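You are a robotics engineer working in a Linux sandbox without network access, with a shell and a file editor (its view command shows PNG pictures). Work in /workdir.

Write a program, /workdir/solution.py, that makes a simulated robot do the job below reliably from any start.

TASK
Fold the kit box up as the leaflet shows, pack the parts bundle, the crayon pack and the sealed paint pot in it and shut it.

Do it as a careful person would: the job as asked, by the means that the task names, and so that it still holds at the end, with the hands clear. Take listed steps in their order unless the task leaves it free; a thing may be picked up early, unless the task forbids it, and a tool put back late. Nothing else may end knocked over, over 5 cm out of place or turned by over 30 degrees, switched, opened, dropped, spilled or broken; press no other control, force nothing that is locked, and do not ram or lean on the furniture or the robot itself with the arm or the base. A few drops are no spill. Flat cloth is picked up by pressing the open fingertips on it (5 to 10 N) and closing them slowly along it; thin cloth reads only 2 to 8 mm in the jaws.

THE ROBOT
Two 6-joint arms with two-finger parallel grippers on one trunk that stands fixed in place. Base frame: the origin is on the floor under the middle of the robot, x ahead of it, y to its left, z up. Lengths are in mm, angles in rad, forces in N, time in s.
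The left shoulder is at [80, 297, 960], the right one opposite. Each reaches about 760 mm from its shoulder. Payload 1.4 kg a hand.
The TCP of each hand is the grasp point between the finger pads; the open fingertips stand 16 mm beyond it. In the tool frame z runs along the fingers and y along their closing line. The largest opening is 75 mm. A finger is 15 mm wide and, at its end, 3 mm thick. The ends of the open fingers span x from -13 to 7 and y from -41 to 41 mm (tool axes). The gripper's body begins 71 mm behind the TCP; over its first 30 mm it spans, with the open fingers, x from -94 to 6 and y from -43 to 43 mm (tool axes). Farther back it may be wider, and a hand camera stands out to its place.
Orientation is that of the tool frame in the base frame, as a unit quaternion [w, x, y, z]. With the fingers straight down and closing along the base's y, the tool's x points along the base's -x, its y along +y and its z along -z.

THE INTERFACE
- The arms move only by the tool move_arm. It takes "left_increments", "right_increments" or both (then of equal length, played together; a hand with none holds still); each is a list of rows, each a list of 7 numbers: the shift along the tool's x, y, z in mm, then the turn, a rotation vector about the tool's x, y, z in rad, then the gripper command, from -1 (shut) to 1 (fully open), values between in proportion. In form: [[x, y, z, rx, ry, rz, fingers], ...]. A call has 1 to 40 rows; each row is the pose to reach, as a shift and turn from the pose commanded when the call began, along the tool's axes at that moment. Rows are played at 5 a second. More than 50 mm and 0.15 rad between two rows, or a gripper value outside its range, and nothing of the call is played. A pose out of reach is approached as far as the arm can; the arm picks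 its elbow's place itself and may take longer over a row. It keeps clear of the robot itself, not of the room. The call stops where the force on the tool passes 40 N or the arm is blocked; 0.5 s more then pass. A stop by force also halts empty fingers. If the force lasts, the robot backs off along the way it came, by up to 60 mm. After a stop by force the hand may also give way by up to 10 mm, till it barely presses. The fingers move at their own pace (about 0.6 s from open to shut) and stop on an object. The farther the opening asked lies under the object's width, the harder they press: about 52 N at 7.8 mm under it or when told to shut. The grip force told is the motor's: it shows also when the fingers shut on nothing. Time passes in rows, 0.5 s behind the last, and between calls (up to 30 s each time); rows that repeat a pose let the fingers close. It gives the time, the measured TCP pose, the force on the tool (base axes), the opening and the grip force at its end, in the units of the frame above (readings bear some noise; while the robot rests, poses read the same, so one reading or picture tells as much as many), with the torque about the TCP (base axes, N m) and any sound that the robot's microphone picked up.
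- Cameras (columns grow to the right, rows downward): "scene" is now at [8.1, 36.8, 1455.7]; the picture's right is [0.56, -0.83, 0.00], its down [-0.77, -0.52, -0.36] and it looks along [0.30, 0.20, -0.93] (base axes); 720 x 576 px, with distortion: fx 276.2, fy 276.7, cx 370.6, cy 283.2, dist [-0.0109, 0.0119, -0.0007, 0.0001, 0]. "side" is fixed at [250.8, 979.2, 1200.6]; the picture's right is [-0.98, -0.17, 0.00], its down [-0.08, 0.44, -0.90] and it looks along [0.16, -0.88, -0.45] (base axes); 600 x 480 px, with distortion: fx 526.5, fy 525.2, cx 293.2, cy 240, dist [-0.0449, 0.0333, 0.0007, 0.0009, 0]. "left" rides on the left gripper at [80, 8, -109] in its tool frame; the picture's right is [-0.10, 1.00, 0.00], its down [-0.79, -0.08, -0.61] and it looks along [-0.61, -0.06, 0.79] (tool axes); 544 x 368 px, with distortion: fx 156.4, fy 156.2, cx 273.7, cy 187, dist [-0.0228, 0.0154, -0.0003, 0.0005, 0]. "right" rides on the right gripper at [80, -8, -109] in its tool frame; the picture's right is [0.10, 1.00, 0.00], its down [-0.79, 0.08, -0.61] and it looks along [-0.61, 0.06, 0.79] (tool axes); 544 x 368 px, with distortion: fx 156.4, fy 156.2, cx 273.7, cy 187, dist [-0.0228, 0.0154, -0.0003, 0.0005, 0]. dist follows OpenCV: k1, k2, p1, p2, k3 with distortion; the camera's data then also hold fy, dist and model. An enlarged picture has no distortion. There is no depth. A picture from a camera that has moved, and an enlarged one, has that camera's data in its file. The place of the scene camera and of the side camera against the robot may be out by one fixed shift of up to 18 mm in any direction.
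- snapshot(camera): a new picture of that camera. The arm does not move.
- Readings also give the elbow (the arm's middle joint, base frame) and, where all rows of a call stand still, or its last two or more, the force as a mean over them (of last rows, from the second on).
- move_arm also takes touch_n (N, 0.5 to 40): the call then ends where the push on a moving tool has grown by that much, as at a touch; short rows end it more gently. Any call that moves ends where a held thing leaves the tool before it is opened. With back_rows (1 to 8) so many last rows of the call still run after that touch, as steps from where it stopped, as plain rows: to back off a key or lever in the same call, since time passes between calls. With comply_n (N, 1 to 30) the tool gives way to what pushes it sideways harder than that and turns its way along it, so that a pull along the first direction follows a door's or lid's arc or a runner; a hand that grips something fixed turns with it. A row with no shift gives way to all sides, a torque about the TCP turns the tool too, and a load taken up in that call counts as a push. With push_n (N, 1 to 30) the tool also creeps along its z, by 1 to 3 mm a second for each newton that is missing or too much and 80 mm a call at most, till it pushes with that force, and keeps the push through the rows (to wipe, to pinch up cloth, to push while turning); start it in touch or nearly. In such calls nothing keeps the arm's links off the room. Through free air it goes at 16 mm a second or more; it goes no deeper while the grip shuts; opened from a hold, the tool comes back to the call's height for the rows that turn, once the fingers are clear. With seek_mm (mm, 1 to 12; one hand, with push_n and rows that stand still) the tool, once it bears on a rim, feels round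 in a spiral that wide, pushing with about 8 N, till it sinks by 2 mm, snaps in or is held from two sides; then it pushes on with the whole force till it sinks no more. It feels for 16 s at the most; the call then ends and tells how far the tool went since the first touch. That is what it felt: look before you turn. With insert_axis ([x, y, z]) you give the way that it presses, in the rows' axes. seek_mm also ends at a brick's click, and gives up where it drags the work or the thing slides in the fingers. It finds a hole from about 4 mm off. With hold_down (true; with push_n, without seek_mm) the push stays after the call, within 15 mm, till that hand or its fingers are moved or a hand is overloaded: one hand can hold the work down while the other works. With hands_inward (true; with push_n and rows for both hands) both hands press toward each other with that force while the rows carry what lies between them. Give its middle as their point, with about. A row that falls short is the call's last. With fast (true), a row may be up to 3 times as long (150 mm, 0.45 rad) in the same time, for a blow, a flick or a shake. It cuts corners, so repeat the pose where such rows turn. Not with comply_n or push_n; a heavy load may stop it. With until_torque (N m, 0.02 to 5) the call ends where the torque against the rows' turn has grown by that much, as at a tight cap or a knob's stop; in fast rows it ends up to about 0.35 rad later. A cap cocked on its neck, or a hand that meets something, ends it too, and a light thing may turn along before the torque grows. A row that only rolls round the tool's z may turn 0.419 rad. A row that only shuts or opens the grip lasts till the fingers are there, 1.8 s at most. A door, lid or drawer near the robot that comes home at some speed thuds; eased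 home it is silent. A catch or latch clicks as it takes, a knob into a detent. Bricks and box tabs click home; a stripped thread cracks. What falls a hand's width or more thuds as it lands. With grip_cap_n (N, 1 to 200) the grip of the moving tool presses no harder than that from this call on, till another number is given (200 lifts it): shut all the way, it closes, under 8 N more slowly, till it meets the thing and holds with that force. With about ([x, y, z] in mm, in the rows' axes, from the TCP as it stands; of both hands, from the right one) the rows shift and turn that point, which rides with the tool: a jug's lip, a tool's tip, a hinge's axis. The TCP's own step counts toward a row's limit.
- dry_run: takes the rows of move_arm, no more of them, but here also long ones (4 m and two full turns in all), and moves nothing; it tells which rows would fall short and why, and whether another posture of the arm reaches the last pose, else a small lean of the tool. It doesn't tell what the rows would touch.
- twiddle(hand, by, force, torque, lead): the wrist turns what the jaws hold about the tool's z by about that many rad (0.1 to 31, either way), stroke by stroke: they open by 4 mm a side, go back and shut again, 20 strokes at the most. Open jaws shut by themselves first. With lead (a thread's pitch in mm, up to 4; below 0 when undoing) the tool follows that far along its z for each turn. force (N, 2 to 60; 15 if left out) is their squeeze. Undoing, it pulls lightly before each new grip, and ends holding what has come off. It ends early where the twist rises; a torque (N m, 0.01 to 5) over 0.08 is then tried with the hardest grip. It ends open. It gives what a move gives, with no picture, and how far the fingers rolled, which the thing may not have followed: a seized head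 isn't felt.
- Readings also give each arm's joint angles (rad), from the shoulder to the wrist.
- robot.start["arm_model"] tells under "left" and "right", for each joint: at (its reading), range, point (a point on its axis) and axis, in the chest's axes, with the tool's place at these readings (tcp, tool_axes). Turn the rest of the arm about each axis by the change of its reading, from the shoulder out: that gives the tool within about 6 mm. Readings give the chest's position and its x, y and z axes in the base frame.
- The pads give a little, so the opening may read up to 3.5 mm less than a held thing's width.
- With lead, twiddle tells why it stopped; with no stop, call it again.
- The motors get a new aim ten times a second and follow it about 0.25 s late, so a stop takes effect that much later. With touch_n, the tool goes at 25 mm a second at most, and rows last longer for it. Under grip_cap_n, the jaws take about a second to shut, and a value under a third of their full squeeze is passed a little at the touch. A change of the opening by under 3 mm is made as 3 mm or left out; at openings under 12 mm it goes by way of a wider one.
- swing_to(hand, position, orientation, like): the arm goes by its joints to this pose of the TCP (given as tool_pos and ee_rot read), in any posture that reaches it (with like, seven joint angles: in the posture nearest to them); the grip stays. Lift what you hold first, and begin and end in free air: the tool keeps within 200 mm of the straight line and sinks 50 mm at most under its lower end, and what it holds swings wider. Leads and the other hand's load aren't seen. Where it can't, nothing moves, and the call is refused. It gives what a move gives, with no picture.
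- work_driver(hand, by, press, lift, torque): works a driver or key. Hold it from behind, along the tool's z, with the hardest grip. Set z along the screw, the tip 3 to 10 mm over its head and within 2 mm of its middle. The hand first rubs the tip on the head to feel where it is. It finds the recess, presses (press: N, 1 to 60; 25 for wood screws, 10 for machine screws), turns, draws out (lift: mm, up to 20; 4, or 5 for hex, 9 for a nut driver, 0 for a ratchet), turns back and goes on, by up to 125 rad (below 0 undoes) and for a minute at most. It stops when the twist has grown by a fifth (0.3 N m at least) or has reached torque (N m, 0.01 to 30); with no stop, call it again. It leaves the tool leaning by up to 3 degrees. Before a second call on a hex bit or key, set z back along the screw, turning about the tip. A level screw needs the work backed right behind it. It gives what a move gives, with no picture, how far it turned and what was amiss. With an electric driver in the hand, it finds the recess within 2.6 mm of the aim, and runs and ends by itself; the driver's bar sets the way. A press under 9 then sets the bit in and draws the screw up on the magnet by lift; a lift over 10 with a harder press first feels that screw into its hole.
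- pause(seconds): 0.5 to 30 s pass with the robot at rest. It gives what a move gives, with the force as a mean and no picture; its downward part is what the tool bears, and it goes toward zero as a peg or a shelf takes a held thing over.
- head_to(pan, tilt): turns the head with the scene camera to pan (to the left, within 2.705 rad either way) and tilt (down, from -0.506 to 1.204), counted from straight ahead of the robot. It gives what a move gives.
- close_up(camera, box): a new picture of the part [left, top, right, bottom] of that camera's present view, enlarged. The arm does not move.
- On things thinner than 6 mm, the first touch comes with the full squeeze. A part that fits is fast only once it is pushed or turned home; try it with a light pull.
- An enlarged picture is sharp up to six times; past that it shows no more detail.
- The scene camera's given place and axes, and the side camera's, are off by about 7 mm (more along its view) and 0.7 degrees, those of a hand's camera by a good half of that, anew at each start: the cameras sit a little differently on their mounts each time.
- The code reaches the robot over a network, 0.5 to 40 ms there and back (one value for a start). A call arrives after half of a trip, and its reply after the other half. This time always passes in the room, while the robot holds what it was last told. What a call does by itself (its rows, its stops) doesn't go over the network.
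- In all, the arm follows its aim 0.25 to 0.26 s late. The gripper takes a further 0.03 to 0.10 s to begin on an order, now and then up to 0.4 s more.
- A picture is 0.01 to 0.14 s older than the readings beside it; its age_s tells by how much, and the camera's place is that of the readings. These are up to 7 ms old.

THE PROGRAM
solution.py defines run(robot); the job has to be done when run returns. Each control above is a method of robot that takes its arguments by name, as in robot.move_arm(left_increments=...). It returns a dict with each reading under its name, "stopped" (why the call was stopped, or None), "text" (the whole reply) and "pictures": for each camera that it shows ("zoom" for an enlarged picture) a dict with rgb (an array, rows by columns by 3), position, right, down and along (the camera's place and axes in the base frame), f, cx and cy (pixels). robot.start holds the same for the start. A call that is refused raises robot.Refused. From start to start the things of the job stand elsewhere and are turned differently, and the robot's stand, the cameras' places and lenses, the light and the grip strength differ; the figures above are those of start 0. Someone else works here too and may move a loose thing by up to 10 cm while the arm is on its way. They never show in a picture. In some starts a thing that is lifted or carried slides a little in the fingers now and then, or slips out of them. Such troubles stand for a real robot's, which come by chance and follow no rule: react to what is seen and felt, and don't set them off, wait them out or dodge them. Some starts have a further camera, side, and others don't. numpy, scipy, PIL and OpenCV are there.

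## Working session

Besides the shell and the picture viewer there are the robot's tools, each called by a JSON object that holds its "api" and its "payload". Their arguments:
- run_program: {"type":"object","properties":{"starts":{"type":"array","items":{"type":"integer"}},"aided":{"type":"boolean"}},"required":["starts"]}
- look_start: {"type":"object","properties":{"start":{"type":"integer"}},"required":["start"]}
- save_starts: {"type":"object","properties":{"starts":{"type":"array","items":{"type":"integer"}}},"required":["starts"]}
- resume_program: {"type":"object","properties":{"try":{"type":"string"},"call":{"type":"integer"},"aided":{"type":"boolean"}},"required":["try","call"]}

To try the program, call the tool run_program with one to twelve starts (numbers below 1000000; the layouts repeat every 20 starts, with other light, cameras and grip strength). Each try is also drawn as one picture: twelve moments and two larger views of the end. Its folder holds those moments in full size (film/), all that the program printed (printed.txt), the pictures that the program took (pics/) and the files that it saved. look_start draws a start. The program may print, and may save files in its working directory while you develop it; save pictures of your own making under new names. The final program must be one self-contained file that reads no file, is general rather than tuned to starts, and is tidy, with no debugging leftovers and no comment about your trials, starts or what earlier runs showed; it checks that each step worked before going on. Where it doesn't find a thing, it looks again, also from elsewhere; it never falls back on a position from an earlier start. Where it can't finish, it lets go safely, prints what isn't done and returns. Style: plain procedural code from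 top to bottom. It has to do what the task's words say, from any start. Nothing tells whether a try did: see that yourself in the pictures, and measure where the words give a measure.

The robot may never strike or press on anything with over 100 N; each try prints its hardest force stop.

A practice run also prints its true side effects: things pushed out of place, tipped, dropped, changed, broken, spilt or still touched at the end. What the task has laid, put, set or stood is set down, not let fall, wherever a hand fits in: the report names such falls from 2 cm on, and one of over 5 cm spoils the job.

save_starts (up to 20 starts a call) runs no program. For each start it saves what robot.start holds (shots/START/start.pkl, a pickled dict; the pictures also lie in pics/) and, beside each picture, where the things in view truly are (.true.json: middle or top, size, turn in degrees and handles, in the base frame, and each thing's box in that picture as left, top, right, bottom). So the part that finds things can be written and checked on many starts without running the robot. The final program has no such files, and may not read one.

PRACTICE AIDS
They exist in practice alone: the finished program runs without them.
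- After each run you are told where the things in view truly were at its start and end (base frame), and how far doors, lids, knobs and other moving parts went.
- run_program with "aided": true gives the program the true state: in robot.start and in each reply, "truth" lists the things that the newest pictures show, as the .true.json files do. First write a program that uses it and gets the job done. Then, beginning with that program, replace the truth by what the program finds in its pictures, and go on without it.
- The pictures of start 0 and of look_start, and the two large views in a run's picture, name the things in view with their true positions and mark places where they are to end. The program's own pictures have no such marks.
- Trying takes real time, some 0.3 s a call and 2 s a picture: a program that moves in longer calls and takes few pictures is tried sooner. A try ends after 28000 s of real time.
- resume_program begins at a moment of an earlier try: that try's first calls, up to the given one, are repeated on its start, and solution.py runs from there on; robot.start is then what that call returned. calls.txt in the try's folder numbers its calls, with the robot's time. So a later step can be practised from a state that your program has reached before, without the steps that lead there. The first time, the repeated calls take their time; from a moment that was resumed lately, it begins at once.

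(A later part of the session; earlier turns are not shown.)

View /workdir/pics/a.png

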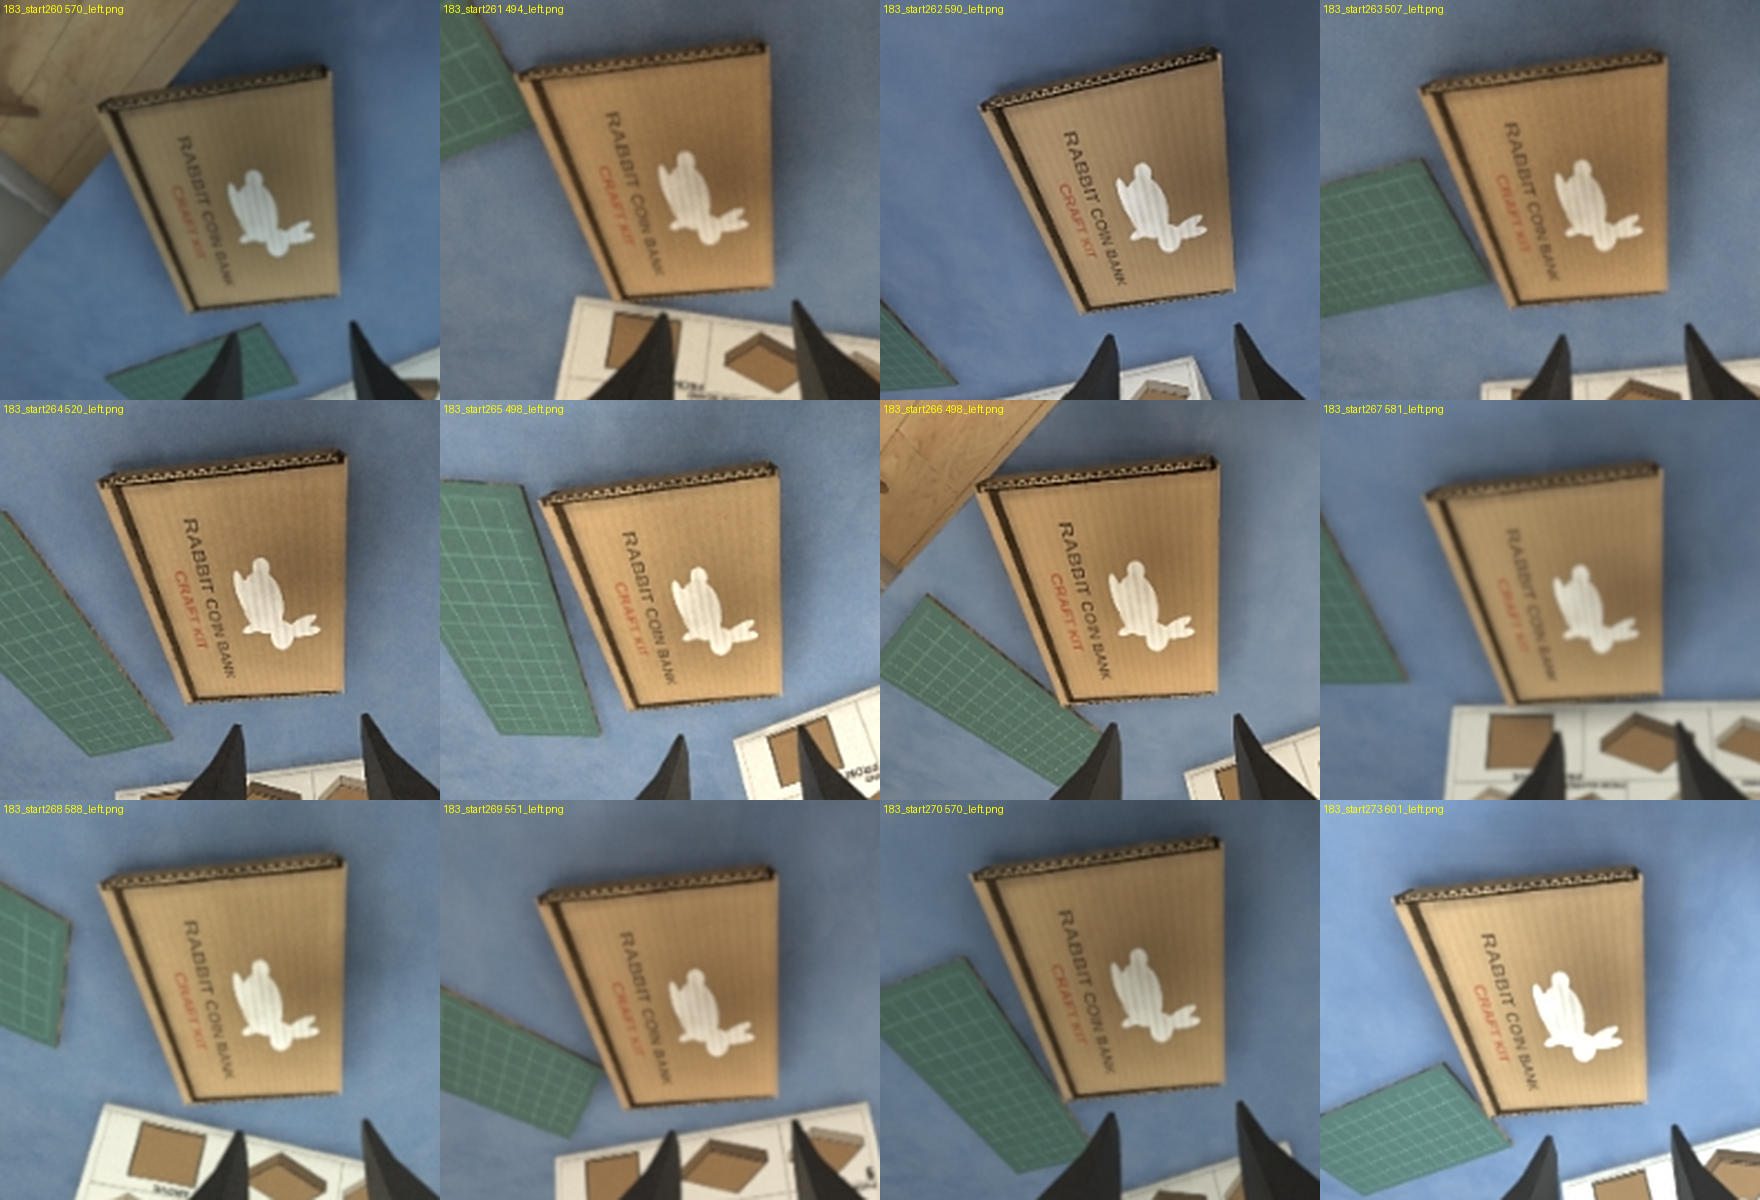

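View /workdir/pics/b.png

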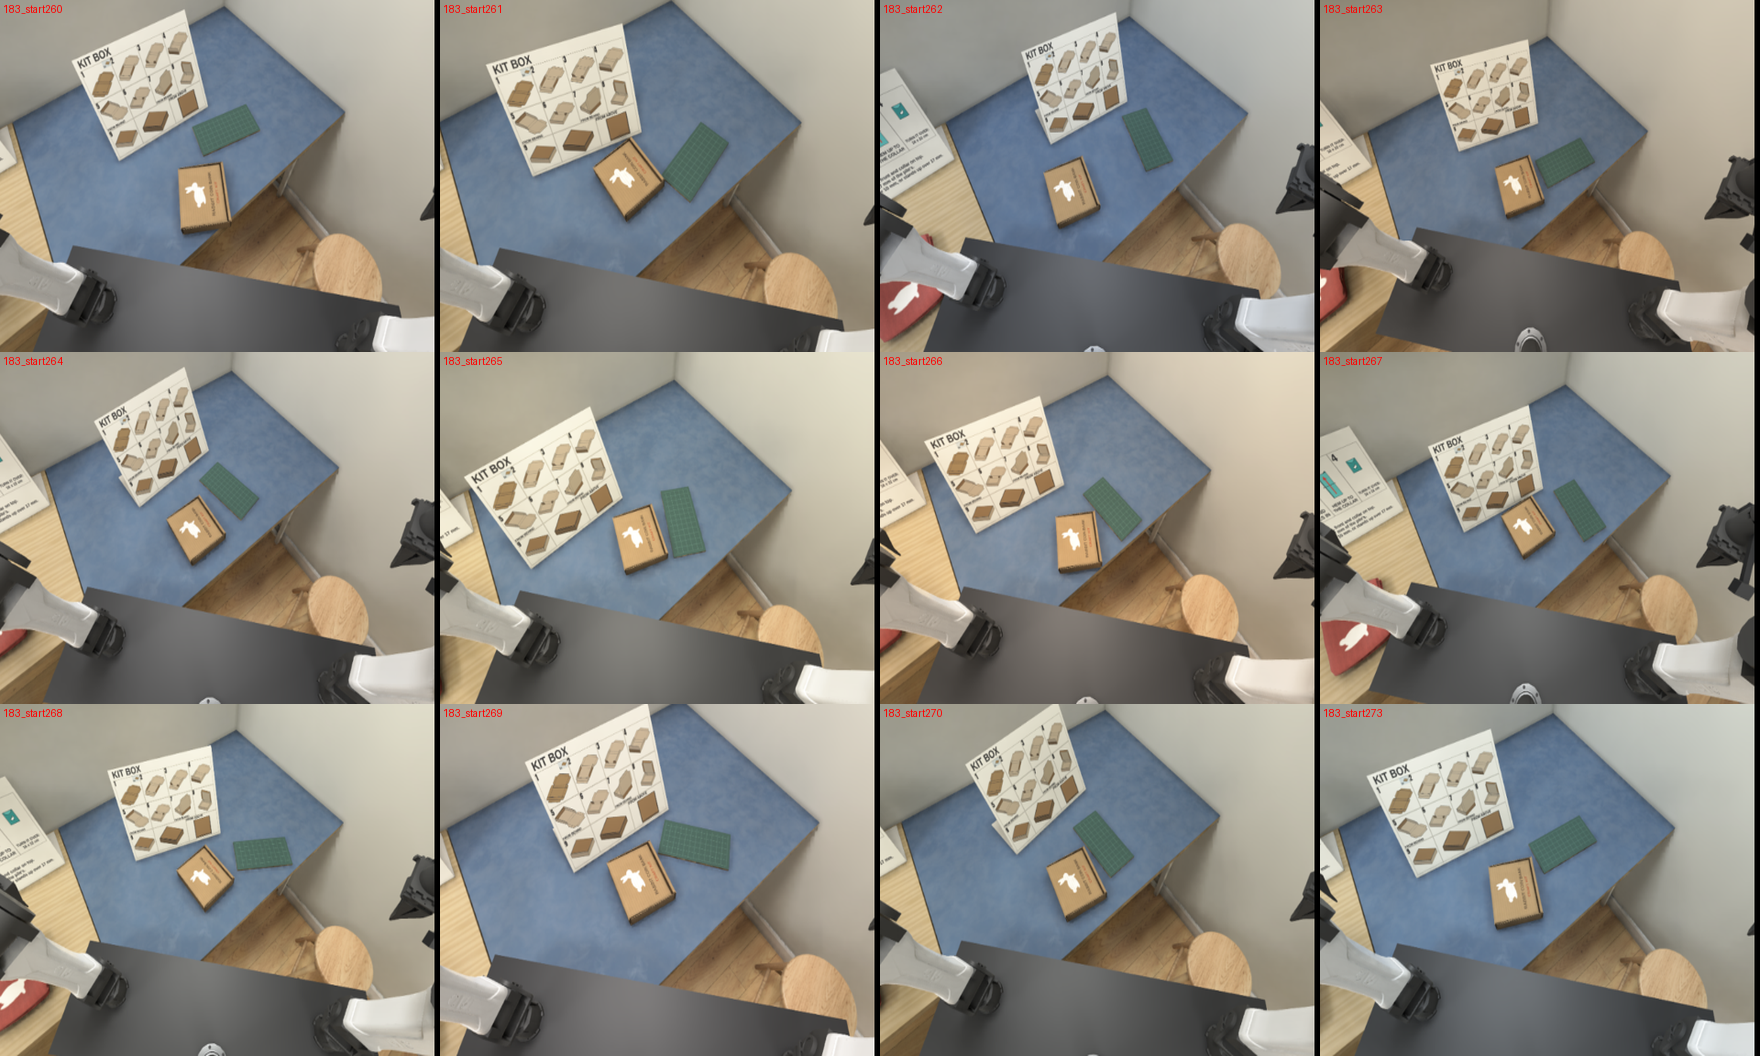

